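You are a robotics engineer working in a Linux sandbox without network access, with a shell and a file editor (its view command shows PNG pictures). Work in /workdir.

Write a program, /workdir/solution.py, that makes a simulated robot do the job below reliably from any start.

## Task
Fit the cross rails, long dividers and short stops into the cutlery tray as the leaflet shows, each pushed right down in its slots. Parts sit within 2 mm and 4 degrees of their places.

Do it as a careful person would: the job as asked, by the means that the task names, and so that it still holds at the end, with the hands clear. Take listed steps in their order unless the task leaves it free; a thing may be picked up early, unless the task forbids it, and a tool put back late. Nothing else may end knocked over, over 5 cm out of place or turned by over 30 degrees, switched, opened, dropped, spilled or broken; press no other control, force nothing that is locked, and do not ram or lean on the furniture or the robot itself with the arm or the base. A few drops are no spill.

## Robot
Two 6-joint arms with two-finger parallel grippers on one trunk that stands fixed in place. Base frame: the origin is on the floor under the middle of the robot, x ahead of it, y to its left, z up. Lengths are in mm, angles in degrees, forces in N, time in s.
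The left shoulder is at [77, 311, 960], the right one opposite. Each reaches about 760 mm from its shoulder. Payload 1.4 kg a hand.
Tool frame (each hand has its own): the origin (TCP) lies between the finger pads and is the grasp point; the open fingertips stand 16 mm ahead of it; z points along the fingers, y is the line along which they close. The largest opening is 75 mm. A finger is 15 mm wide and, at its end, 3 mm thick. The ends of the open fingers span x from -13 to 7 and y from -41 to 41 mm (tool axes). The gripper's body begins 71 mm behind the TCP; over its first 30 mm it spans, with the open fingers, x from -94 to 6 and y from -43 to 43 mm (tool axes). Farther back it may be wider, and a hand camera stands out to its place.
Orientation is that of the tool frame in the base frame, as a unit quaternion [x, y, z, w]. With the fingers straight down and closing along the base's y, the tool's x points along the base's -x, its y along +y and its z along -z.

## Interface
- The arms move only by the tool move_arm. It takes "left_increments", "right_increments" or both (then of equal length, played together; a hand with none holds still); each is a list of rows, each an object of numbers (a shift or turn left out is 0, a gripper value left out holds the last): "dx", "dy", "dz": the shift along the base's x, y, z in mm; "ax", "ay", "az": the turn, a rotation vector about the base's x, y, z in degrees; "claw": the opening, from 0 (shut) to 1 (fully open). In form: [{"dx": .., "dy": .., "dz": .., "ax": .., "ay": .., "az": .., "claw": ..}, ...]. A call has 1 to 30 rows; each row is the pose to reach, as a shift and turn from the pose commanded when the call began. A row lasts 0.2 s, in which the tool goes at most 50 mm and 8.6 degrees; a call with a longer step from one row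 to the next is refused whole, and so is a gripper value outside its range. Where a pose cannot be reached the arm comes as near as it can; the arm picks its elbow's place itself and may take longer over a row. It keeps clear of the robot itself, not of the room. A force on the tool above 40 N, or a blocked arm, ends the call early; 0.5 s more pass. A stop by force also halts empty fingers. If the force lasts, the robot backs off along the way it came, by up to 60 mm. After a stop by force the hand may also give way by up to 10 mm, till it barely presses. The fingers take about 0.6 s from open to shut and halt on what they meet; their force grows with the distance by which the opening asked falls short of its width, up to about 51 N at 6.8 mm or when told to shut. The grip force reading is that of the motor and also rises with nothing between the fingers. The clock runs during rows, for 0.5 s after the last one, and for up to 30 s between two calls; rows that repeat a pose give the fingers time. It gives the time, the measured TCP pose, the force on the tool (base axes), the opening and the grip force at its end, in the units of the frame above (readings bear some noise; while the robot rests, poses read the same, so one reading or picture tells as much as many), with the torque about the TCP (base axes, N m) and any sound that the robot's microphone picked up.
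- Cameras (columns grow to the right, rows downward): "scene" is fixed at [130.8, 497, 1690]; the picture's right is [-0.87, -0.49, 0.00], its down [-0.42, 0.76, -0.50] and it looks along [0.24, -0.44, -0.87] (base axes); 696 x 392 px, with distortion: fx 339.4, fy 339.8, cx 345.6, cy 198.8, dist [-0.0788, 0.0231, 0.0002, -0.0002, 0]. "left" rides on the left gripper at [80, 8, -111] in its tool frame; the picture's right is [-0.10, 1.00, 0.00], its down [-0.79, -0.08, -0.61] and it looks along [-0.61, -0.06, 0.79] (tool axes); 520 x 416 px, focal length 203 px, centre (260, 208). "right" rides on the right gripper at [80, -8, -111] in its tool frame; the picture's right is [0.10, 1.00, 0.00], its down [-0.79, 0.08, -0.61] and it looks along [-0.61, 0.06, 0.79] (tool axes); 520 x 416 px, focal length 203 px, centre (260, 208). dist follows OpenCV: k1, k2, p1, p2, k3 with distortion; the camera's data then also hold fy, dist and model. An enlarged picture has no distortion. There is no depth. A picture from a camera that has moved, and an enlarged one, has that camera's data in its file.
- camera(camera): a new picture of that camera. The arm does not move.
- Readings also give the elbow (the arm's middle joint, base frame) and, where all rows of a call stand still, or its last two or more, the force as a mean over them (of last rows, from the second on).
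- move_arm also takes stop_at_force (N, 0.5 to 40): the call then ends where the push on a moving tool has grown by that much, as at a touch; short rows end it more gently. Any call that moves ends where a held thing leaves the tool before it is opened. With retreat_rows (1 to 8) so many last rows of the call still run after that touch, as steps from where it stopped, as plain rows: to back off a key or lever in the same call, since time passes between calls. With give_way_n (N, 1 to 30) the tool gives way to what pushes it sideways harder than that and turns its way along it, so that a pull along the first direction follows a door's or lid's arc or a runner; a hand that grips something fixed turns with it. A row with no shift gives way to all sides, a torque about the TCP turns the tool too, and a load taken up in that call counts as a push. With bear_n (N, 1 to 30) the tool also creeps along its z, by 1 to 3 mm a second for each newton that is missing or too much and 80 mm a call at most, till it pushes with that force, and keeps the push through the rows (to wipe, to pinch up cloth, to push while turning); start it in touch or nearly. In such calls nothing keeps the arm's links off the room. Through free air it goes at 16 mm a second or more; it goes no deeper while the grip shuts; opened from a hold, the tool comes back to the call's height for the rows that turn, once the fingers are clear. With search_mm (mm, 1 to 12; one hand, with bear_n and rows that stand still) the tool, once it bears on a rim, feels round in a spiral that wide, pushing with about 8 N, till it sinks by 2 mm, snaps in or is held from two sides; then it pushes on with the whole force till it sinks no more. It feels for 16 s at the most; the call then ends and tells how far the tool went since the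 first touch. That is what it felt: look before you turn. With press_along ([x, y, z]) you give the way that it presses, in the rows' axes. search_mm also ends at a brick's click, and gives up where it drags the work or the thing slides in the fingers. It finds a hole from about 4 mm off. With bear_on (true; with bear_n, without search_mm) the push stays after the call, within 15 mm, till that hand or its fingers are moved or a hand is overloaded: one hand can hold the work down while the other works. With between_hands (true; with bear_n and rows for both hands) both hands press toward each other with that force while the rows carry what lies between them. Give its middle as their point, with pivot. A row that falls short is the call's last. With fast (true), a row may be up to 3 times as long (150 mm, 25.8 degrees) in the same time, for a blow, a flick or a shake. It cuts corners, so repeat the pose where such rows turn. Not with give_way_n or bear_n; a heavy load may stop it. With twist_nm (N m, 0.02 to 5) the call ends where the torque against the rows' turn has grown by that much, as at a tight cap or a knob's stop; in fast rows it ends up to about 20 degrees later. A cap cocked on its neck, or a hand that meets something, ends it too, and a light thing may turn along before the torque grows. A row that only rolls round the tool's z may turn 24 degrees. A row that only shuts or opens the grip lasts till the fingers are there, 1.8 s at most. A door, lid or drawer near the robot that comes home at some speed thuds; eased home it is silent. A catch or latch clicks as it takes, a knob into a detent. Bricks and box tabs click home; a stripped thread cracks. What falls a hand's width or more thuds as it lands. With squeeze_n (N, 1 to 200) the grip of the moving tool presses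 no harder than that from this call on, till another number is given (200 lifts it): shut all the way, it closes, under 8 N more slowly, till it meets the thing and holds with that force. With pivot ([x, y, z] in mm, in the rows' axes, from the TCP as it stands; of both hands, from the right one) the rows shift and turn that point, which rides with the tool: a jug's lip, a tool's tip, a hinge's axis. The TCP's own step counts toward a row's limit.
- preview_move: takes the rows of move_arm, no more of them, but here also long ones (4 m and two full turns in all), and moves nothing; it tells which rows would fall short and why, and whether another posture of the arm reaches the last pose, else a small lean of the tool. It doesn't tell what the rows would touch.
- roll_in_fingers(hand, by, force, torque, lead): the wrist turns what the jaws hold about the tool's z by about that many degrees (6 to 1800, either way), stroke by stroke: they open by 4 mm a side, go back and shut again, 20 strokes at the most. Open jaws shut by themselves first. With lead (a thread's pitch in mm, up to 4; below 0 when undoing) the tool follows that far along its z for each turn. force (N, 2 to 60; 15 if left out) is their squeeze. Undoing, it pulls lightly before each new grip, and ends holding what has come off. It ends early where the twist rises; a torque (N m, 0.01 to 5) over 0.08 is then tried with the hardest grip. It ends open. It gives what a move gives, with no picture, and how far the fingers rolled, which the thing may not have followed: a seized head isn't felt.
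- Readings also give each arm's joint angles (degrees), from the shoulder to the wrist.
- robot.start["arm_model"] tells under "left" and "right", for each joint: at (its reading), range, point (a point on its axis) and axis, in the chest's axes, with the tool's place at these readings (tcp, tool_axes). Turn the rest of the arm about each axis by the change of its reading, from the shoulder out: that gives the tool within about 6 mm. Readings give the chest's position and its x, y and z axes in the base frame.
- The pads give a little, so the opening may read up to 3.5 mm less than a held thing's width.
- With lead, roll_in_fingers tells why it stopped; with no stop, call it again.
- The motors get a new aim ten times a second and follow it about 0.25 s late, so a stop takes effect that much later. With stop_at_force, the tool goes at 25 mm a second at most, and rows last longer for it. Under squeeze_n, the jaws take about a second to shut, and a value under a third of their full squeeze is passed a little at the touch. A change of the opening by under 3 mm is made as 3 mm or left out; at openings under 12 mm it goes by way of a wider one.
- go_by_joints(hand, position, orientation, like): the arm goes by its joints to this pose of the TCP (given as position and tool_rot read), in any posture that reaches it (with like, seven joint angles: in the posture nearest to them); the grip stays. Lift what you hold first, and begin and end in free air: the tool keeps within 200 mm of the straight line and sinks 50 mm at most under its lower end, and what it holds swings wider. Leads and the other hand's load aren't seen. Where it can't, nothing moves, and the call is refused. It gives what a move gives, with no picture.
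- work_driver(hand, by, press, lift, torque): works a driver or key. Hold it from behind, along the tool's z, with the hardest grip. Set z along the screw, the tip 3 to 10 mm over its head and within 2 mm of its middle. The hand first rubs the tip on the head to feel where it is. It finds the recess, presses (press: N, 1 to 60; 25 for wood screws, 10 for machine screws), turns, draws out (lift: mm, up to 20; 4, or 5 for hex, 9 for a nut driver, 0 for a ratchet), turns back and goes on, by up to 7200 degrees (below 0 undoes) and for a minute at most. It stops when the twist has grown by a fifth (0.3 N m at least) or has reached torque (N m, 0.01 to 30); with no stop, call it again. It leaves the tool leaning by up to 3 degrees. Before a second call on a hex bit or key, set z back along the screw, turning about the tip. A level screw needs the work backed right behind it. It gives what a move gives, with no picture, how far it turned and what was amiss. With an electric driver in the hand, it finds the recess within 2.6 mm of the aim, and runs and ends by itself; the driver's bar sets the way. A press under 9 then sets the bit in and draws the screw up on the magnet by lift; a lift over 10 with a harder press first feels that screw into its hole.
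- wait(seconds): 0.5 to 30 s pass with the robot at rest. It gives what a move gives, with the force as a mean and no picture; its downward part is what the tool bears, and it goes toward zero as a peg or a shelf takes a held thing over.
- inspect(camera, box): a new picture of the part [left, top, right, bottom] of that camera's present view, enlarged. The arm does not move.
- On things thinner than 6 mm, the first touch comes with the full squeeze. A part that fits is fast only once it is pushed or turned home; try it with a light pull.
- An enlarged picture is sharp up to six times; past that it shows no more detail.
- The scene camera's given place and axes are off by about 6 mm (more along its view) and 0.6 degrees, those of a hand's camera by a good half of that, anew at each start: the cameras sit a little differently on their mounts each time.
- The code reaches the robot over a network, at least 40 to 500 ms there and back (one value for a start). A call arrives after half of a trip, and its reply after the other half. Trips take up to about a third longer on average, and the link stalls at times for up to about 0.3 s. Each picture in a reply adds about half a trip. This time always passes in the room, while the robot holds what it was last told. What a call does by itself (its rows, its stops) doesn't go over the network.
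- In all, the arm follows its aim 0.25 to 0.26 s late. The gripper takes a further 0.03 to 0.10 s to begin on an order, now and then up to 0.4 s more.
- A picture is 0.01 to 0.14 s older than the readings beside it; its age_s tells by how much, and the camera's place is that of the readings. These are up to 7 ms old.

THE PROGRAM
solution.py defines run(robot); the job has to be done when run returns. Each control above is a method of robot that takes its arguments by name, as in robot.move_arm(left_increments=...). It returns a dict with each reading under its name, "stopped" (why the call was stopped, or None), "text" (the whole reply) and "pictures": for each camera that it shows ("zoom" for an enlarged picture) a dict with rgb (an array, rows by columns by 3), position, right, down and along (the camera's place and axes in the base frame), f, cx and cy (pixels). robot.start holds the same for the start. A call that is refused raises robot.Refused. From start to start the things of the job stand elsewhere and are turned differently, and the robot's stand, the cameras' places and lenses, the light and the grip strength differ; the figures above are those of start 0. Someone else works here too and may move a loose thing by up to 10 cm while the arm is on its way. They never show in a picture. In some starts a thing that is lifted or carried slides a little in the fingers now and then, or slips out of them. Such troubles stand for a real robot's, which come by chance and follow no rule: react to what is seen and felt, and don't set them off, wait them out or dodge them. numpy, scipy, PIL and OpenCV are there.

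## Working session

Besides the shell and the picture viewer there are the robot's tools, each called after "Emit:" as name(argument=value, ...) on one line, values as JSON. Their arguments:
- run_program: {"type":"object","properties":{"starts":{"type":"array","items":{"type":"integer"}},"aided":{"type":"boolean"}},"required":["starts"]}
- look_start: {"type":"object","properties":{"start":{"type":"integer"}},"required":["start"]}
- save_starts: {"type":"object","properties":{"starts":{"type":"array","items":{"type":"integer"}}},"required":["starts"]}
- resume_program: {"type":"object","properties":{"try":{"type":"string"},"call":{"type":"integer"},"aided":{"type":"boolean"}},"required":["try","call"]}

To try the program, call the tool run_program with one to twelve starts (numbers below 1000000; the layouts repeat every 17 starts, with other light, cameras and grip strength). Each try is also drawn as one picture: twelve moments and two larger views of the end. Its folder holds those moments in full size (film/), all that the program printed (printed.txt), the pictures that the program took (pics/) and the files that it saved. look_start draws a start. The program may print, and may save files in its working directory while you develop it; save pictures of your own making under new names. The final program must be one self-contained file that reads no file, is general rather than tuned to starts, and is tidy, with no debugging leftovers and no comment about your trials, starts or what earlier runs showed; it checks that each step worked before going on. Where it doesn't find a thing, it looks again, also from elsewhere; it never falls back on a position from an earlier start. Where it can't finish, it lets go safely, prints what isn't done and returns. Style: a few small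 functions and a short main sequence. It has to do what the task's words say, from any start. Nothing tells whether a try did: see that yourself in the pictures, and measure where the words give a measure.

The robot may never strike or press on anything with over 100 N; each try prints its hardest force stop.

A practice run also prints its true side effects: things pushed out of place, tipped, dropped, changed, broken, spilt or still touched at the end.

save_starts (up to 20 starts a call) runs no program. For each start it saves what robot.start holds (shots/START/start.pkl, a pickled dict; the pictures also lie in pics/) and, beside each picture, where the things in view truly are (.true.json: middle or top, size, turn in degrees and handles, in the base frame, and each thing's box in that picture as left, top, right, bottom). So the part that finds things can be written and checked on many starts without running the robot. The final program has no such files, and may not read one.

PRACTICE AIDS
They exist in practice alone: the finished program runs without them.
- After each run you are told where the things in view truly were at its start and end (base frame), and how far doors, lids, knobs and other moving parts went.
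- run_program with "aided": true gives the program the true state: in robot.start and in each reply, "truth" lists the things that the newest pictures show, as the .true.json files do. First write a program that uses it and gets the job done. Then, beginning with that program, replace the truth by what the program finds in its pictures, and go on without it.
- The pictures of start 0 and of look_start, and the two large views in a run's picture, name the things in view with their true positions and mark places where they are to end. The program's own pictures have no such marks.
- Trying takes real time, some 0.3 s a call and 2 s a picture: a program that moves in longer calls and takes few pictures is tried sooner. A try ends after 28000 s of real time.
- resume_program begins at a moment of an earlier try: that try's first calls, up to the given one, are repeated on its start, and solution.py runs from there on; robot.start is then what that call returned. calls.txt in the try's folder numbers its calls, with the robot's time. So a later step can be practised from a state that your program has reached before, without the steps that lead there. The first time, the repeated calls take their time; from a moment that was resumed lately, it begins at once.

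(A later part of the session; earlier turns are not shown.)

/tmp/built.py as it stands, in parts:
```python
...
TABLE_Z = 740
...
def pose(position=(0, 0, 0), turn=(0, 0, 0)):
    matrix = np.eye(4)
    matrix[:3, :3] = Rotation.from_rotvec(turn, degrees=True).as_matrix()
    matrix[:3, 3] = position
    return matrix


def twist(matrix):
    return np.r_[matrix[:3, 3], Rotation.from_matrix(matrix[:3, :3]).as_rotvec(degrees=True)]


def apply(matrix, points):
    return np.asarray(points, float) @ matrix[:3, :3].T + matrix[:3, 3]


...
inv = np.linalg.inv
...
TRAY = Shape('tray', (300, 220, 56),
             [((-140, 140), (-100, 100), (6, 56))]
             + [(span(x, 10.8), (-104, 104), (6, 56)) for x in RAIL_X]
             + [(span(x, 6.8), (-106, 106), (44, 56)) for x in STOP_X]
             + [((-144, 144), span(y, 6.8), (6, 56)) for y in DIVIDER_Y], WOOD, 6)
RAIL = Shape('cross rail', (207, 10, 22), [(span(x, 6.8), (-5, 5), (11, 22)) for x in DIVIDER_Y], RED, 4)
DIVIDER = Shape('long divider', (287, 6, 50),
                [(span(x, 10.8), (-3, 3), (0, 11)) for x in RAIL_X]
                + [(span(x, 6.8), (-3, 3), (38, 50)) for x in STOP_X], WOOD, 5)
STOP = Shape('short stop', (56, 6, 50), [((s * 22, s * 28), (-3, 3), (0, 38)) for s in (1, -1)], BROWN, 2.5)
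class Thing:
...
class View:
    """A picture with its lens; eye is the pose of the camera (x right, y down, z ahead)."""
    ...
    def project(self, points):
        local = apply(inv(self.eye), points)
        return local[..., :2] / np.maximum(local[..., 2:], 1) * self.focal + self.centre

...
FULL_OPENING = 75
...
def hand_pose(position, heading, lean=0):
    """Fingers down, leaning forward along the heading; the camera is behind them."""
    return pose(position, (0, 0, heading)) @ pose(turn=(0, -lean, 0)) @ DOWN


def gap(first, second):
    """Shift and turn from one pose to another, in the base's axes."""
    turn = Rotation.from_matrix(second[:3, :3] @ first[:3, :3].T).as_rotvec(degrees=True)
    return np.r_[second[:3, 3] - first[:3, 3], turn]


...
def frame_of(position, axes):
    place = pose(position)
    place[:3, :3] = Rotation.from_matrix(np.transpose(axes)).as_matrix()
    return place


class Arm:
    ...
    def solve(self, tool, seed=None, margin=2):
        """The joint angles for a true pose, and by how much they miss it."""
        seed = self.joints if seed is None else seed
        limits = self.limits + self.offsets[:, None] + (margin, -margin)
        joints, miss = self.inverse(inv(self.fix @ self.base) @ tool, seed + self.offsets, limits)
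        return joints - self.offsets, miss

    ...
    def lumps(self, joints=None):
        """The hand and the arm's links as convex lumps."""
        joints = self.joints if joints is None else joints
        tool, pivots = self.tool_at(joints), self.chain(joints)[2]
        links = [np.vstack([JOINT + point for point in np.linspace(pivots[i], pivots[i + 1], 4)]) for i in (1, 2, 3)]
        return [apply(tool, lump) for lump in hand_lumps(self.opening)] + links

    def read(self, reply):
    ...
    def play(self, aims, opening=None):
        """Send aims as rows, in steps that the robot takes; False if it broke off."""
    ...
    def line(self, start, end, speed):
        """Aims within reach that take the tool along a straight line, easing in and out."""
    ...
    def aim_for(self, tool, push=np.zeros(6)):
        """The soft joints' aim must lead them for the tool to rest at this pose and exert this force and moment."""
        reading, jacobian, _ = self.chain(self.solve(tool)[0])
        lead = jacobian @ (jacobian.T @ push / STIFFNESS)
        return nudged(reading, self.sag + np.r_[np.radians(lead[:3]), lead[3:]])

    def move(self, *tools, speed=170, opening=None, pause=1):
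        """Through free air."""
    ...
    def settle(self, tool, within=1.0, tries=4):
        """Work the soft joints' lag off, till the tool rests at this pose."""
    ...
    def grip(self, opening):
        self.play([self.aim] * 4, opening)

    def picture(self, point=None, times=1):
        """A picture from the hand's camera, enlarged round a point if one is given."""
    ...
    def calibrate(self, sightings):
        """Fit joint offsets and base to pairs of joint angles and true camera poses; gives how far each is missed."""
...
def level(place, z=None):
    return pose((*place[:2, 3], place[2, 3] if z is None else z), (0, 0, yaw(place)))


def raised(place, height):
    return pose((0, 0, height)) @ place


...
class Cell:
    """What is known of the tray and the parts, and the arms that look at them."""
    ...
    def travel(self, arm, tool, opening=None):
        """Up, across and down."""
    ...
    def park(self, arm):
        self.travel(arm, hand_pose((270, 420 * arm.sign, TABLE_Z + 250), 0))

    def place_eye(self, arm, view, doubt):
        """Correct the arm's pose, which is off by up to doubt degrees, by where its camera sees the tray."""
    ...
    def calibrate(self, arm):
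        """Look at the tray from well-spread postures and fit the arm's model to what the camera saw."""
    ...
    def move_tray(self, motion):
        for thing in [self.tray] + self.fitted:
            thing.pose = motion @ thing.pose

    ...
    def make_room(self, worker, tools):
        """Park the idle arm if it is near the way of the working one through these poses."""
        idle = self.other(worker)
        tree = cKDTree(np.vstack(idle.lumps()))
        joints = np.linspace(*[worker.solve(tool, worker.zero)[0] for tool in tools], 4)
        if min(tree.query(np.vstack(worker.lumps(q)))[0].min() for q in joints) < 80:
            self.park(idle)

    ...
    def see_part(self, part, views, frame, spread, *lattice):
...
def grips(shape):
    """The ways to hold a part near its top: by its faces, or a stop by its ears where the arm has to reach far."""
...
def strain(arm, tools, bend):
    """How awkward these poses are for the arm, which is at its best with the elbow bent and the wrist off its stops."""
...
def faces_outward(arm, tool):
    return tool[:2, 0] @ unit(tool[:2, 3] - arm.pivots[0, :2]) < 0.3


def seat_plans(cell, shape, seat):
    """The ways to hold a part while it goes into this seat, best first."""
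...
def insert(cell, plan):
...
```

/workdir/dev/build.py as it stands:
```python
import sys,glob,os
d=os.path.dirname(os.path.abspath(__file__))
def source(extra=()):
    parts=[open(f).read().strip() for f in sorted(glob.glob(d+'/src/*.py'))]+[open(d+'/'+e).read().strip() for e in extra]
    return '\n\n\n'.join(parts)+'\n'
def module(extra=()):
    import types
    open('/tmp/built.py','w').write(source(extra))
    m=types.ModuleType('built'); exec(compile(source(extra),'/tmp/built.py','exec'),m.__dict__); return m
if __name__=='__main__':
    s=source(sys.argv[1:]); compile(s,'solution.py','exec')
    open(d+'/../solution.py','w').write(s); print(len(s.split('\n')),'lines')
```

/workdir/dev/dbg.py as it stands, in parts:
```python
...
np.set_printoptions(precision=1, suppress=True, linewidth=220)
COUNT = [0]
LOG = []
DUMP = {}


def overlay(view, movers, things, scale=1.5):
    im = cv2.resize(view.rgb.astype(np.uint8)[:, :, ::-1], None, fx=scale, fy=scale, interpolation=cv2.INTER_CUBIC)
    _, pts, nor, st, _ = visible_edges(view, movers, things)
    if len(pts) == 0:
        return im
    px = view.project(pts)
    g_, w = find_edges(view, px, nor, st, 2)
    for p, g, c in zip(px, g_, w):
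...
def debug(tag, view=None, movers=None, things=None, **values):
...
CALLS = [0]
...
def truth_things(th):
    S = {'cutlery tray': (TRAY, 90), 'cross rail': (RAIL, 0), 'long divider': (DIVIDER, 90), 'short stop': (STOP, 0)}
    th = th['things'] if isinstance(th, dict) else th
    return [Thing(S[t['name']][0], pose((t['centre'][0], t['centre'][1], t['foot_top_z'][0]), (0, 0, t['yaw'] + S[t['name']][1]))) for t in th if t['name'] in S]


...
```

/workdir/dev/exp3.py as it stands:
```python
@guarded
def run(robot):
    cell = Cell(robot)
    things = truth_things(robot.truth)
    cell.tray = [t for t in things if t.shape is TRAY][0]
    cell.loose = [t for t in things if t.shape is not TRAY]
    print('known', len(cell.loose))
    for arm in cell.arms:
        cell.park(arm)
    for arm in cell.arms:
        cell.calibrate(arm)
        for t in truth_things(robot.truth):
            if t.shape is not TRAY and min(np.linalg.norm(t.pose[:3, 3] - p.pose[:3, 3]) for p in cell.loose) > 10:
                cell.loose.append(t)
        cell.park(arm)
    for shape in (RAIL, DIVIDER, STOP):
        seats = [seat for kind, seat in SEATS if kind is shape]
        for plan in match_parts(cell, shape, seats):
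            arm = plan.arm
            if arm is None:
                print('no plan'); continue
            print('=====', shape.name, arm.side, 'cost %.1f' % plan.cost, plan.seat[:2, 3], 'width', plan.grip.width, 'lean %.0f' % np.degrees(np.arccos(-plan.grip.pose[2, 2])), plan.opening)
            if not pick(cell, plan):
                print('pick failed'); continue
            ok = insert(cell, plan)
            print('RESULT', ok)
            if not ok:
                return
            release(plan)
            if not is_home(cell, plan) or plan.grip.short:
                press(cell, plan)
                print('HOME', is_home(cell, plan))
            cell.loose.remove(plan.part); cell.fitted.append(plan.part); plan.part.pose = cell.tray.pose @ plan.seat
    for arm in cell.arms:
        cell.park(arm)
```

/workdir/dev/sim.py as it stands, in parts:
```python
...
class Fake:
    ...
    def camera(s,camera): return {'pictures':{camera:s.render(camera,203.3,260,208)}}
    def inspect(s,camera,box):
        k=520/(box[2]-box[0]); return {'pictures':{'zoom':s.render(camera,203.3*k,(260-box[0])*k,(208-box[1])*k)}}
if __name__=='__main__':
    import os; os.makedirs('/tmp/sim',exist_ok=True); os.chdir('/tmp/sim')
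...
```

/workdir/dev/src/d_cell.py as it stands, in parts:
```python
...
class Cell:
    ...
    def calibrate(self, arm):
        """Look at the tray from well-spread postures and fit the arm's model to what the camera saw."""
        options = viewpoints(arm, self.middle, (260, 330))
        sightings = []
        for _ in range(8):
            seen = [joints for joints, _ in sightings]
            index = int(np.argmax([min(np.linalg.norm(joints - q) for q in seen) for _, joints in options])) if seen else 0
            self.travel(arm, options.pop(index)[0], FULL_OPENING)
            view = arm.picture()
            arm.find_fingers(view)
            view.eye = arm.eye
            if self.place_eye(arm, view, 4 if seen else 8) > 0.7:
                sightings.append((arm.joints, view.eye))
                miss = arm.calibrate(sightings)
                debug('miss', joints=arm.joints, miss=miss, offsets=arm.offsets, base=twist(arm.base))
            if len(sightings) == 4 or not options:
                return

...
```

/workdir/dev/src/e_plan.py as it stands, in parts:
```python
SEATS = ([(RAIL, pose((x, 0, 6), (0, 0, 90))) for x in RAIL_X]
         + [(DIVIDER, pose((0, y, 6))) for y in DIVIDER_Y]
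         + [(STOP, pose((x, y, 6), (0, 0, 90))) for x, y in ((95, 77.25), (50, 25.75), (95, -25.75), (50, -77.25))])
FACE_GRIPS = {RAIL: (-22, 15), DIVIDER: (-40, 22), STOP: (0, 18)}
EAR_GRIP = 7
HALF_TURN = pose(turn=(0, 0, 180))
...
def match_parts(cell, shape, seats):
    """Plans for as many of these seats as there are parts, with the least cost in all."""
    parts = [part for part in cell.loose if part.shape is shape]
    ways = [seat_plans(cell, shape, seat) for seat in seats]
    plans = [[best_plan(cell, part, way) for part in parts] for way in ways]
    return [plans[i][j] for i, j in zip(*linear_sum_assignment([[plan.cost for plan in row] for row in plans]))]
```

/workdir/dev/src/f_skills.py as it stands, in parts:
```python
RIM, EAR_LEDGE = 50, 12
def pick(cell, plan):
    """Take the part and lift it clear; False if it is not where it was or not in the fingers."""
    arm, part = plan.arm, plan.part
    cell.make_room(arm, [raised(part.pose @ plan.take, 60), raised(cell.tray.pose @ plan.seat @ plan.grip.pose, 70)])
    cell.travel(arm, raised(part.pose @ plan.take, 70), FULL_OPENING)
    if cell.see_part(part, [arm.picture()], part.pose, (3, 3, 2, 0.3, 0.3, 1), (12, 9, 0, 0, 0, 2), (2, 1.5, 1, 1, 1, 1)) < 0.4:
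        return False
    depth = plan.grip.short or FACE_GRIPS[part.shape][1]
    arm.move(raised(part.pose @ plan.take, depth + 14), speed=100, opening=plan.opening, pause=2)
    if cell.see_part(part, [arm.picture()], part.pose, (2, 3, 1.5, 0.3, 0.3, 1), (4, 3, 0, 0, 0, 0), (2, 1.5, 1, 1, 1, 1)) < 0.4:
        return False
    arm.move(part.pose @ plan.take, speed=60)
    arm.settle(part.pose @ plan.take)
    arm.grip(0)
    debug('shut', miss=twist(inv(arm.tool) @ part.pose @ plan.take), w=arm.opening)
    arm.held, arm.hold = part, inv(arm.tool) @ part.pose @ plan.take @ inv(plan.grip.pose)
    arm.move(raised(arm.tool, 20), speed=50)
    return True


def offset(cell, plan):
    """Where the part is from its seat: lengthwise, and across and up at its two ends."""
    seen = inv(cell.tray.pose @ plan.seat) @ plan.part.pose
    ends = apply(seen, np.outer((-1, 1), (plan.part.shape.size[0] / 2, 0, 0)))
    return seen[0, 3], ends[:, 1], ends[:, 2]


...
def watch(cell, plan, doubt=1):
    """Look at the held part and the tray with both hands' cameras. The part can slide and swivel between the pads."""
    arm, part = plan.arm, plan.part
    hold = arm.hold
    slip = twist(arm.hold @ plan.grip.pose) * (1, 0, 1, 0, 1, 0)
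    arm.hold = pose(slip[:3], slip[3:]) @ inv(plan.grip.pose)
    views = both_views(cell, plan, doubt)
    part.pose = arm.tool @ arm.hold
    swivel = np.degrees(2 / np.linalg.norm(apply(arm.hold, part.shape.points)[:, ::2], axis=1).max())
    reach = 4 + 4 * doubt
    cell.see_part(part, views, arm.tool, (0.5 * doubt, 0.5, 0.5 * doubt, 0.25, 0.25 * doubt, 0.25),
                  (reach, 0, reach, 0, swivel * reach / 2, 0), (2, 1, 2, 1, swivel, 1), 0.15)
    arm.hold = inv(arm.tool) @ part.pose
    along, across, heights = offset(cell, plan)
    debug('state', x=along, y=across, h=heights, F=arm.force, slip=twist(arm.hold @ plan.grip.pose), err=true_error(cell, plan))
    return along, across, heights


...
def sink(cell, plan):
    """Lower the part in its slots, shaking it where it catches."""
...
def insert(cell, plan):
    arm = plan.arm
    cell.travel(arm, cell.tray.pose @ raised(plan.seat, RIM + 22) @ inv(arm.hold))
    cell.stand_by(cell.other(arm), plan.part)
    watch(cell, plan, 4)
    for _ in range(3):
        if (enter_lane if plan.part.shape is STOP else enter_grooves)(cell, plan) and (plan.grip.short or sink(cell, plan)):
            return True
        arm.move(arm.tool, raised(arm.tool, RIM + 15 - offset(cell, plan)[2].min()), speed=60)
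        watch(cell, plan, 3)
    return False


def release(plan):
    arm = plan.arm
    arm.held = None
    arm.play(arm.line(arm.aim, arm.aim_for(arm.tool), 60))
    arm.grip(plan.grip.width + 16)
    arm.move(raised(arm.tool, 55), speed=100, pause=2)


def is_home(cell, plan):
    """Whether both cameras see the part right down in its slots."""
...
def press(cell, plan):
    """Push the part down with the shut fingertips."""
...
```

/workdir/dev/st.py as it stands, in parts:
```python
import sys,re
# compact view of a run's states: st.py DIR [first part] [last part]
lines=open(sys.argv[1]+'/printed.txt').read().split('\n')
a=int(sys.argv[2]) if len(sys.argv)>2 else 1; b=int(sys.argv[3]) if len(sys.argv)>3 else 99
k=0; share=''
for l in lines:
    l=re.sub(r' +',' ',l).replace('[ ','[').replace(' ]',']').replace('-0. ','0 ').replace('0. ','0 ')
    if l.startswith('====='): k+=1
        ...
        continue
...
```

View /workdir/runs/012_start0/film.png

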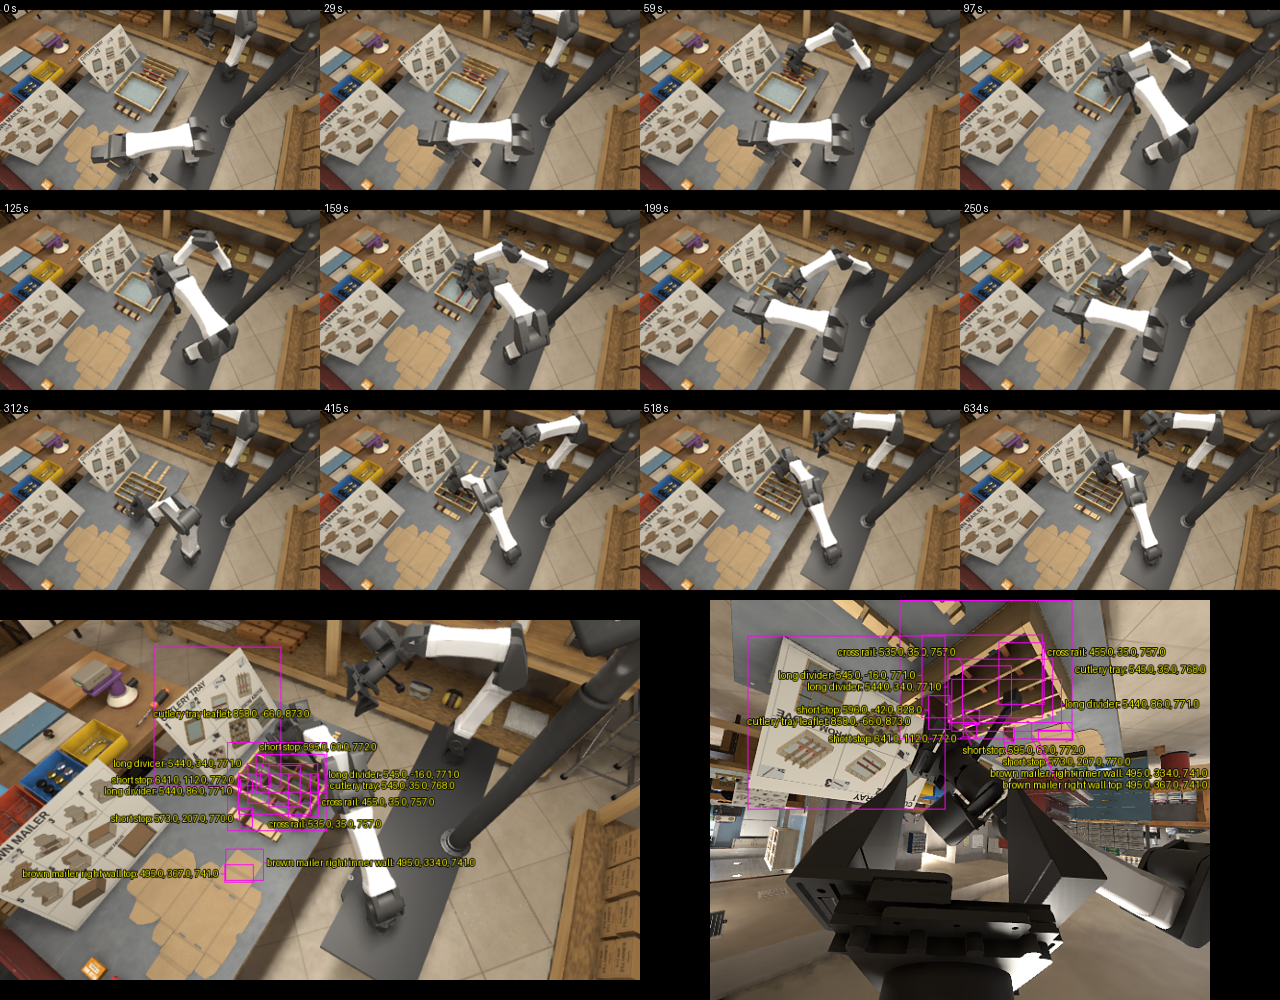

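```bash
cd /workdir && python3 dev/st.py runs/012_start5 6 9 | cut -c1-170 | grep -vE '^\s+->' | head -70; grep -E '=====|RESULT|HOME' runs/012_start1/printed.txt; cat > /tmp/reach.py <<'E'
import sys; sys.path.insert(0,'/workdir/dev')
import build,sim,numpy as np
V=build.module(['dbg.py'])
r=sim.Fake(V,0); cell=V.Cell(r)
cell.tray=[t for t in r.things if t.shape is V.TRAY][0]; cell.loose=[t for t in r.things if t.shape is not V.TRAY]
stops=[t for t in cell.loose if t.shape is V.STOP]; cell.loose=stops
for k,s in V.SEATS:
    if k is not V.STOP: cell.fitted.append(V.Thing(k,cell.tray.pose@s))
for x in (545,505,475,445,425,405):
    cell.move_tray(V.pose((x-cell.tray.pose[0,3],0,0)))
    out=[]
    for k,s in V.SEATS:
        if k is V.STOP:
            ps=V.seat_plans(cell,k,s)
            for w in (6,56):
                p=[p for p in ps if p.grip.width==w][0]
                q=p.arm.solve(cell.tray.pose@s@p.grip.pose,p.arm.zero)[0][2]
                out.append('%s%d c%.0f l%.0f e%.0f'%(p.arm.side[0],w,min(p.cost,999),np.degrees(np.arccos(-p.grip.pose[2,2])),q))
            out.append('|')
    print(x,*out)
arm=cell.arms[0]
for t in stops:
    res=[]
    for g in V.grips(V.STOP):
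        tool=t.pose@g.pose
        if V.faces_outward(arm,tool):
            c=V.strain(arm,[tool,V.raised(tool,45)],50)
            if c<50: res.append((g.width,round(np.degrees(np.arccos(-g.pose[2,2]))),round(c),round(arm.solve(tool,arm.zero)[0][2])))
    print(t.pose[:2,3],[x for x in res if x[0]==6 and x[1]%15==0],[x for x in res if x[0]!=6 and x[1]%15==0])
E
python3 /tmp/reach.py
```

```text
===== short stop left cost 7.8 [95. 77.2] width 6.0 lean 40 28.0
[227] shut miss=[0.1 -1.1 -1.1 0 0.1 -0.4] w=4.9
[230] post tool=[380.1 44.4 948.1] heading=15.0 joints=[53.7 19.8 95.7 26.4 116.3 28.4] cost=6.39 options=31
[233] x=5.22 y=[1. 0.4] h=[74.6 77.5] F=[-1.3 0.8 -0.3] slip=[-0.8 -0.1 -6.2 0.1 2.9 0.] err=[0.2 0 0 3.] s=0.86
[237] x=-3.24 y=[1.2 0.9] h=[53.7 53.9] F=[-0.5 0.3 -0.2] slip=[-0.8 -0.1 -6. 0.1 2.9 0.] err=[0.9 -0.9 -0.2 1.] s=0.74
[242] x=0.15 y=[-0.2 -0.1] h=[55.8 55.8] F=[-1.9 0.1 -0.9] slip=[-0.7 -0.1 -5.9 0.1 2.9 -0.] err=[0.4 -0.2 -0.2 0.] s=0.72
[246] x=1.1 y=[0.9 1.] h=[48.4 48.4] F=[1.6 -0.3 2.6] slip=[-0.8 -0.1 -5.9 0.1 2.8 0.] err=[0.3 -0.1 0.4 1.] s=0.7
[249] x=0.59 y=[4.9 4.8] h=[37.3 37.8] F=[-0.1 -0.6 0.1] slip=[-0.7 -0.1 -5.9 0.1 2.9 0.] err=[0.6 -0.7 -0.4 2.] s=0.52
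[255] x=0.62 y=[-0.1 -0.3] h=[16.7 16.7] F=[-1.4 0.4 -0.1] slip=[-0.7 0 -5.9 0 2.9 0.] err=[0.8 -0.3 -0.3 1.] s=0.39
[259] x=2.75 y=[0.4 0.1] h=[-1.6 3.5] F=[0.8 0.6 0.8] slip=[0.7 0.1 0 0 7.9 0.] err=[0.7 0.3 -5.2 1.] s=0.52
[262] x=1.13 y=[0.5 0.2] h=[-5.4 -3.1] F=[1.7 -2. 3.8] slip=[0.7 0 0 0 7.9 -0.] err=[0.4 0.4 -5.2 2.] s=0.3
RESULT True
[268] x=-0.03 y=[-0.1 -0.1] h=[-0.1 0.4] home=0.85 err=[1. -0.1 0.2 0.] s=0.85
===== short stop left cost 3.9 [50 25.8] width 6.0 lean 30 28.0
[277] shut miss=[-0.2 -0.5 0.1 0 0.1 -0.1] w=4.9
[280] post tool=[322.2 -38.9 985.1] heading=30.0 joints=[49.1 -6.8 118.1 25.3 103.4 12.7] cost=7.28 options=30
[283] x=0.36 y=[-5. -5.4] h=[74.9 74.5] F=[-0.9 0.3 -0.6] slip=[-0.6 -0.1 -1.3 0.1 -0.1 0.] err=[0.3 -0.9 -0.3 1.] s=0.72
[287] x=0.49 y=[0.6 0.4] h=[54.4 54.6] F=[-3.1 1.4 -0.5] slip=[-0.3 -0.1 -1.4 0.1 0 0.] err=[0.2 -0.6 -0.5 0.] s=0.6
[291] x=2.13 y=[1.2 0.9] h=[44.5 45.2] F=[1. 0.2 -0.1] slip=[-0.2 -0.2 -1.3 0 0 0.] err=[0.6 -0.1 -0.2 1.] s=0.57
[295] x=0.16 y=[-0.4 -0.4] h=[17.7 17.9] F=[0.1 0 0.4] slip=[-0.2 0 -1.1 0 0 0.] err=[-0.2 -0.3 -0.2 0.] s=0.49
[299] x=0.7 y=[0.9 0.8] h=[7.7 8.1] F=[2.5 -0.5 0.6] slip=[-0.3 0 -0.8 0 0 0.1] err=[0.3 -0.2 -0.1 0.] s=0.55
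[302] x=0.83 y=[0.7 0.8] h=[-0.2 0.3] F=[1. 0.9 2.2] slip=[-0.1 0.1 -0.7 0 -0.1 0.] err=[0.4 -0.3 -0.9 0.] s=0.69
RESULT True
[308] x=0.21 y=[0.2 0.2] h=[-0.1 -0.5] home=0.78 err=[0.1 -0.7 -0.3 0.] s=0.78
===== short stop left cost 11.0 [95. -25.8] width 56.0 lean 40 75
[316] shut miss=[0.2 0 -0.8 0 0.1 0.2] w=55.1
[319] post tool=[318.5 -154.3 1031.6] heading=45.0 joints=[23.1 -22.9 119.3 40.9 74.8 -17.] cost=9.92 options=32
[322] x=0.2 y=[-1.4 -1.2] h=[74. 73.5] F=[-1.2 0.7 -0.5] slip=[-0.8 -0.1 -1.9 0.1 0.3 0.1] err=[-0.3 -1.6 -0.2 1.] s=0.81
[326] x=0.03 y=[0.1 0.] h=[55.1 54.9] F=[0.6 -0.8 0.5] slip=[-1. -0.1 -1.8 0 0.3 0.] err=[0.3 -0.9 0 1.] s=0.69
[330] x=0.68 y=[6.2 6.2] h=[41.2 41.6] F=[0 0.9 0.6] slip=[-0.8 0 -1.9 0 0.4 -0.] err=[-0.2 -1.2 0.4 1.] s=0.62
[334] x=-1.04 y=[1.6 1.2] h=[17.6 17.5] F=[-0.1 -0.8 0.6] slip=[-0.6 -0.1 -2.1 0 0.4 -0.] err=[0.2 -0.5 0.5 1.] s=0.64
[338] x=-0.4 y=[0.8 0.8] h=[17.3 17.5] F=[-0.7 0.1 0.7] slip=[-0.5 0 -2.7 0 0.5 -0.] err=[-0.2 -0.3 0.4 1.] s=0.65
[342] x=0.67 y=[1.2 1.1] h=[6.6 6.7] F=[-3.6 2.2 0.9] slip=[-0.1 0 -2.6 0 0.5 -0.] err=[-0.1 0 0.7 1.] s=0.63
RESULT True
[347] x=0.23 y=[0 -0.] h=[0.1 -0.3] home=0.85 err=[-0.4 -0.9 -0.1 0.] s=0.85
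[355] x=0.3 y=[0 -0.] h=[0.3 0.2] home=0.81 err=[-0.4 0 -0.8 1.] s=0.81
HOME True
===== short stop right cost 5.0 [50 -77.2] width 6.0 lean 35 28.0
[366] shut miss=[-0.6 0.1 -0.9 -0.1 -0.2 0.2] w=4.9
[369] post tool=[326.2 80.3 984.6] heading=-30.0 joints=[41.3 -12.8 124.1 25.4 97. 9.3] cost=8.16 options=36
[372] x=-0.78 y=[1. 1.6] h=[76.8 77.2] F=[-1.3 -0.9 0.3] slip=[-0.8 0 -4.3 -0.1 -0.6 -0.1] err=[-0.2 0.4 0 1.] s=0.77
[376] x=-0.8 y=[-1.3 -1.2] h=[55.8 56.2] F=[-0.3 -0.8 0.5] slip=[-0.7 0 -4.6 -0.1 -0.8 -0.1] err=[-0.2 -0.2 0 0.] s=0.8
[379] x=-0.26 y=[-0.7 -0.9] h=[55.6 56.] F=[0.6 0 -0.1] slip=[-1.1 0 -4.3 -0.1 -0.9 -0.] err=[0.3 0.2 -0.2 0.] s=0.71
[383] x=-3.97 y=[0.4 0.1] h=[42.8 41.9] F=[0.2 -0.9 0.9] slip=[-1. 0 -4.4 -0.1 -0.8 -0.] err=[0.2 0.1 0.4 1.] s=0.63
[390] x=-0.54 y=[0.6 0.8] h=[15.6 15.4] F=[0.6 -0.1 -1.4] slip=[-1.3 0 -4.3 0 -0.8 0.] err=[-0.7 -0.2 0.5 0.] s=0.58
[394] x=-0.41 y=[-0.1 -0.] h=[6.5 6.2] F=[1. 0 0.6] slip=[-1.6 -0.3 -4.1 0 -0.8 -0.] err=[0.5 0 0.4 1.] s=0.69
[397] x=-0.13 y=[-0.1 0.2] h=[0.9 0.7] F=[0.3 -0.4 3.1] slip=[-1.7 -0.1 -3.9 0 -0.9 -0.] err=[0.7 0 -0.2 1.] s=0.62
RESULT True
[403] x=0.06 y=[0.1 0.1] h=[-0.7 -0.4] home=0.94 err=[0.7 0.1 -0.5 0.] s=0.94

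===== cross rail right cost 0.0 [-90.   0.] width 10.0 lean 0 32.0
RESULT True
===== cross rail right cost 0.0 [-10.   0.] width 10.0 lean 0 32.0
RESULT True
===== long divider right cost 0.0 [ 0.  51.5] width 6.0 lean 0 28.0
RESULT True
===== long divider right cost 0.0 [0. 0.] width 6.0 lean 0 28.0
RESULT True
===== long divider right cost 0.0 [  0.  -51.5] width 6.0 lean 0 28.0
RESULT True
===== short stop right cost 0.0 [95.  77.2] width 6.0 lean 0 28.0
RESULT True
===== short stop right cost 0.0 [50.  25.8] width 6.0 lean 0 28.0
RESULT True
===== short stop right cost 0.0 [ 95.  -25.8] width 6.0 lean 0 28.0
RESULT True
===== short stop right cost 0.1 [ 50.  -77.2] width 6.0 lean 0 28.0
RESULT True
545 l6 c999 l0 e24 l56 c12 l45 e72 | l6 c999 l0 e27 l56 c12 l45 e79 | l6 c999 l0 e24 l56 c46 l45 e43 | l6 c999 l0 e31 r56 c12 l45 e75 |
505 l6 c999 l0 e24 l56 c11 l40 e79 | l6 c17 l40 e53 l56 c10 l35 e77 | l6 c999 l0 e29 l56 c15 l45 e64 | r6 c15 l45 e55 r56 c11 l35 e73 |
475 l6 c20 l45 e52 l56 c10 l35 e82 | l6 c6 l40 e69 l56 c10 l30 e80 | l6 c50 l45 e37 l56 c12 l45 e76 | r6 c7 l40 e67 r56 c10 l30 e76 |
445 l6 c7 l40 e66 l56 c9 l25 e76 | l6 c4 l25 e72 l56 c9 l25 e82 | l6 c12 l45 e59 l56 c11 l40 e78 | r6 c4 l30 e73 r56 c9 l25 e78 |
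425 l6 c4 l30 e71 l56 c9 l20 e74 | l6 c3 l20 e75 l56 c8 l20 e81 | l6 c7 l45 e69 l56 c10 l35 e77 | r6 c3 l20 e72 r56 c9 l20 e77 |
405 l6 c3 l20 e73 l56 c8 l20 e82 | l6 c1 l10 e74 l56 c8 l15 e80 | l6 c5 l40 e74 l56 c10 l30 e76 | r6 c2 l15 e75 r56 c8 l15 e75 |
[463. 207.] [(np.float64(6.0), 0, 0, 89), (np.float64(6.0), 0, 0, 94), (np.float64(6.0), 15, 0, 94), (np.float64(6.0), 15, 0, 90), (np.float64(6.0), 30, 0, 97), (np.float64(6.0), 30, 4, 82), (np.float64(6.0), 45, 0, 97)] [(np.float64(56.0), 0, 0, 73), (np.float64(56.0), 15, 0, 98), (np.float64(56.0), 30, 0, 118), (np.float64(56.0), 45, 0, 135)]
[518. 207.] [(np.float64(6.0), 0, 0, 67), (np.float64(6.0), 0, 0, 74), (np.float64(6.0), 15, 0, 73), (np.float64(6.0), 15, 0, 68), (np.float64(6.0), 30, 0, 76), (np.float64(6.0), 30, 3, 58), (np.float64(6.0), 45, 0, 77)] [(np.float64(56.0), 0, 11, 42), (np.float64(56.0), 15, 0, 78), (np.float64(56.0), 30, 0, 102), (np.float64(56.0), 45, 0, 121)]
[573. 207.] [(np.float64(6.0), 0, 9, 41), (np.float64(6.0), 15, 11, 40), (np.float64(6.0), 30, 3, 46), (np.float64(6.0), 45, 2, 47)] [(np.float64(56.0), 15, 1, 51), (np.float64(56.0), 30, 0, 84), (np.float64(56.0), 45, 0, 106)]
[628. 207.] [] [(np.float64(56.0), 30, 0, 59), (np.float64(56.0), 45, 0, 88)]
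```

```bash
cd /workdir/dev && python3 - <<'E'
import re
def sub(f,a,b):
    s=open(f).read(); assert s.count(a)==1,(f,a,s.count(a)); open(f,'w').write(s.replace(a,b))
sub('src/e_plan.py','EAR_GRIP = 7','EAR_GRIP = 4')
sub('src/f_skills.py','''    if cell.see_part(part, [arm.picture()], part.pose, (3, 3, 2, 0.3, 0.3, 1), (12, 9, 0, 0, 0, 2), (2, 1.5, 1, 1, 1, 1)) < 0.4:
        return False
''','''    view = arm.picture()
    cell.place_eye(arm, view, 2)
    if cell.see_part(part, [view], part.pose, (3, 3, 2, 0.3, 0.3, 1), (12, 9, 0, 0, 0, 2), (2, 1.5, 1, 1, 1, 1)) < 0.4:
        return False
''')
sub('src/f_skills.py','''    hold = arm.hold
    slip''','''    slip''')
sub('src/f_skills.py','''    reach = 4 + 4 * doubt
''','''    reach = 0 if part.shape is STOP and offset(cell, plan)[2].max() < RIM - 5 else 4 + 4 * doubt
''')
sub('src/f_skills.py','''(plan.grip.short or sink(cell, plan))''','''(plan.grip.short or sink(cell, plan))''')
open('src/f_skills.py','a').write('''

def slide_tray(cell, distance):
    """Take the tray by its near wall and slide it along its length."""
    walls = [(arm, hand_pose((-145, 30 * arm.sign, 38), -90 * arm.sign, 10) @ pose((0, 0, -16))) for arm in cell.arms]
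    arm, wall = min(walls, key=lambda pair: strain(pair[0], [cell.tray.pose @ pair[1]], 90))
    cell.make_room(arm, [raised(cell.tray.pose @ wall, 60)] * 2)
    for height, opening in ((70, FULL_OPENING), (30, 34)):
        cell.travel(arm, raised(cell.tray.pose @ wall, height), opening)
        cell.place_eye(arm, arm.picture(), 3)
    arm.move(cell.tray.pose @ wall, speed=60)
    arm.settle(cell.tray.pose @ wall)
    arm.grip(0)
    before = arm.tool
    debug('tray held', w=arm.opening, miss=gap(before, cell.tray.pose @ wall))
    arm.move(cell.tray.pose @ pose((distance, 0, -1)) @ wall, speed=50)
    arm.settle(cell.tray.pose @ pose((distance, 0, -1)) @ wall, 3, 2)
    cell.move_tray(level(arm.tool @ inv(before) @ cell.tray.pose, TABLE_Z) @ inv(cell.tray.pose))
    let_go(arm, 34)
    cell.place_eye(arm, arm.picture(), 3)
    debug('tray slid', tray=twist(cell.tray.pose))
''')
sub('src/f_skills.py','''def release(plan):
    arm = plan.arm
    arm.held = None
    arm.play(arm.line(arm.aim, arm.aim_for(arm.tool), 60))
    arm.grip(plan.grip.width + 16)
''','''def let_go(arm, opening):
    arm.held = None
    arm.play(arm.line(arm.aim, arm.aim_for(arm.tool), 60))
    arm.grip(opening)
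''')
open('src/e_plan.py','a').write('''

def needed_pull(cell):
    """How far the tray has to come toward the robot for the arm on the stops' side to reach their seats."""
    stops = np.mean([part.pose[:2, 3] for part in cell.loose if part.shape is STOP], 0)
    shoulder = min((arm.pivots[0, :2] for arm in cell.arms), key=lambda point: np.linalg.norm(point - stops))
    seats = np.array([seat[:3, 3] for shape, seat in SEATS if shape is STOP])
    for pull in range(0, 125, 25):
        if np.linalg.norm(apply(cell.tray.pose, seats - (pull, 0, 0))[:, :2] - shoulder, axis=1).max() < 570:
            break
    return pull
''')
sub('dbg.py','''COUNT = [0]
''','''COUNT = [0]
LOGFILE = []
say = print


def print(*a):
    if not LOGFILE:
        LOGFILE.append(open('log.txt', 'w'))
    say(*a, file=LOGFILE[0], flush=True)


''')
sub('st.py',"'/printed.txt'","'/log.txt'")
open('exp3.py','w').write('''@guarded
def run(robot):
    cell = Cell(robot)
    things = truth_things(robot.truth)
    cell.tray = [t for t in things if t.shape is TRAY][0]
    cell.loose = [t for t in things if t.shape is not TRAY]
    shots = []
    for arm in cell.arms:
        cell.park(arm)
    shots.append(('scene', robot.inspect(camera='scene', box=[0, 0, 696, 392])['pictures']['zoom'], [arm.lumps() for arm in cell.arms]))
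    scene = robot.start['pictures']['scene']
    wide = View(scene, frame_of(scene['position'], [scene[key] for key in ('right', 'down', 'along')]))
    u, v = wide.project(cell.middle)
    shots.append(('zoom', robot.inspect(camera='scene', box=[int(u - 160), max(0, int(v - 110)), int(u + 160), int(v + 110)])['pictures']['zoom'], None))
    for arm in cell.arms:
        view = arm.picture()
        shots.append((arm.side, {**arm.lens, 'rgb': view.rgb.astype(np.uint8)}, view.eye, view.free))
    def refresh():
        for t in truth_things(robot.truth):
            if t.shape is not TRAY and min(np.linalg.norm(t.pose[:3, 3] - p.pose[:3, 3]) for p in cell.things) > 10 and np.abs(apply(inv(cell.tray.pose), t.pose[:3, 3])[1]) > 100:
                print('truth adds', t.shape.name, twist(t.pose))
                cell.loose.append(t)
    for arm in cell.arms:
        cell.calibrate(arm)
        refresh()
        cell.park(arm)
    pickle.dump((shots, [(t.shape.name, t.pose) for t in cell.things]), open('shots.pkl', 'wb'))
    pull = 0
    for shape in (RAIL, DIVIDER, STOP):
        if shape is STOP:
            pull = needed_pull(cell)
            if pull:
                slide_tray(cell, -pull)
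                print('truth tray', [twist(t.pose) for t in truth_things(robot.truth) if t.shape is TRAY])
        seats = [seat for kind, seat in SEATS if kind is shape]
        for plan in match_parts(cell, shape, seats):
            arm = plan.arm
            if arm is None:
                say('no plan'); continue
            print('=====', shape.name, arm.side, 'cost %.1f' % plan.cost, plan.seat[:2, 3], 'width', plan.grip.width, 'lean %.0f' % np.degrees(np.arccos(-plan.grip.pose[2, 2])), plan.opening)
            if not pick(cell, plan):
                say('pick failed', CALLS, shape.name); cell.loose.remove(plan.part); continue
            ok = insert(cell, plan)
            print('RESULT', ok)
            if not ok:
                say('insert failed', CALLS, shape.name, arm.opening)
                return
            let_go(arm, plan.grip.width + 16)
            if not is_home(cell, plan) or plan.grip.short:
                press(cell, plan)
                say('HOME', is_home(cell, plan))
            cell.loose.remove(plan.part); cell.fitted.append(plan.part); plan.part.pose = cell.tray.pose @ plan.seat
    if pull:
        slide_tray(cell, pull)
    for arm in cell.arms:
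        cell.park(arm)
''')
sub('sim.py',"    def inspect(s,camera,box):\n","    def inspect(s,camera,box):\n        if camera=='scene': return {'pictures':{'zoom':s.start['pictures']['scene']}}\n")
E
python3 sim.py 0 dbg.py exp3.py; grep -E '=====|tray' /tmp/sim/log.txt | cut -c1-150; python3 build.py dbg.py exp3.py
```

```text
HOME False
HOME False
HOME False
HOME False
HOME False
HOME False
HOME False
HOME False
HOME False
===== cross rail right cost 3.5 [-90.   0.] width 10.0 lean 20 32.0
===== cross rail right cost 14.1 [-10.   0.] width 10.0 lean 45 32.0
===== long divider right cost 7.7 [ 0.  51.5] width 6.0 lean 45 28.0
===== long divider right cost 5.0 [0. 0.] width 6.0 lean 40 28.0
===== long divider right cost 3.8 [  0.  -51.5] width 6.0 lean 30 28.0
[208] tray held w=219.2 miss=[ 0. -0.  0.  0.  0.  0.]
[213] tray slid tray=[445.2  34.5 740.    0.    0.    0. ]
truth tray [array([545.,  35., 740.,   0.,   0.,   0.])]
===== short stop left cost 7.1 [95.  77.2] width 6.0 lean 40 28.0
===== short stop left cost 3.7 [50.  25.8] width 6.0 lean 25 28.0
===== short stop left cost 11.0 [ 95.  -25.8] width 56.0 lean 40 75
===== short stop left cost 8.5 [ 50.  -77.2] width 6.0 lean 45 28.0
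[386] tray held w=219.2 miss=[ 0. -0.  0.  0.  0.  0.]
[391] tray slid tray=[545.2  34.6 740.    0.    0.    0. ]
1158 lines
```

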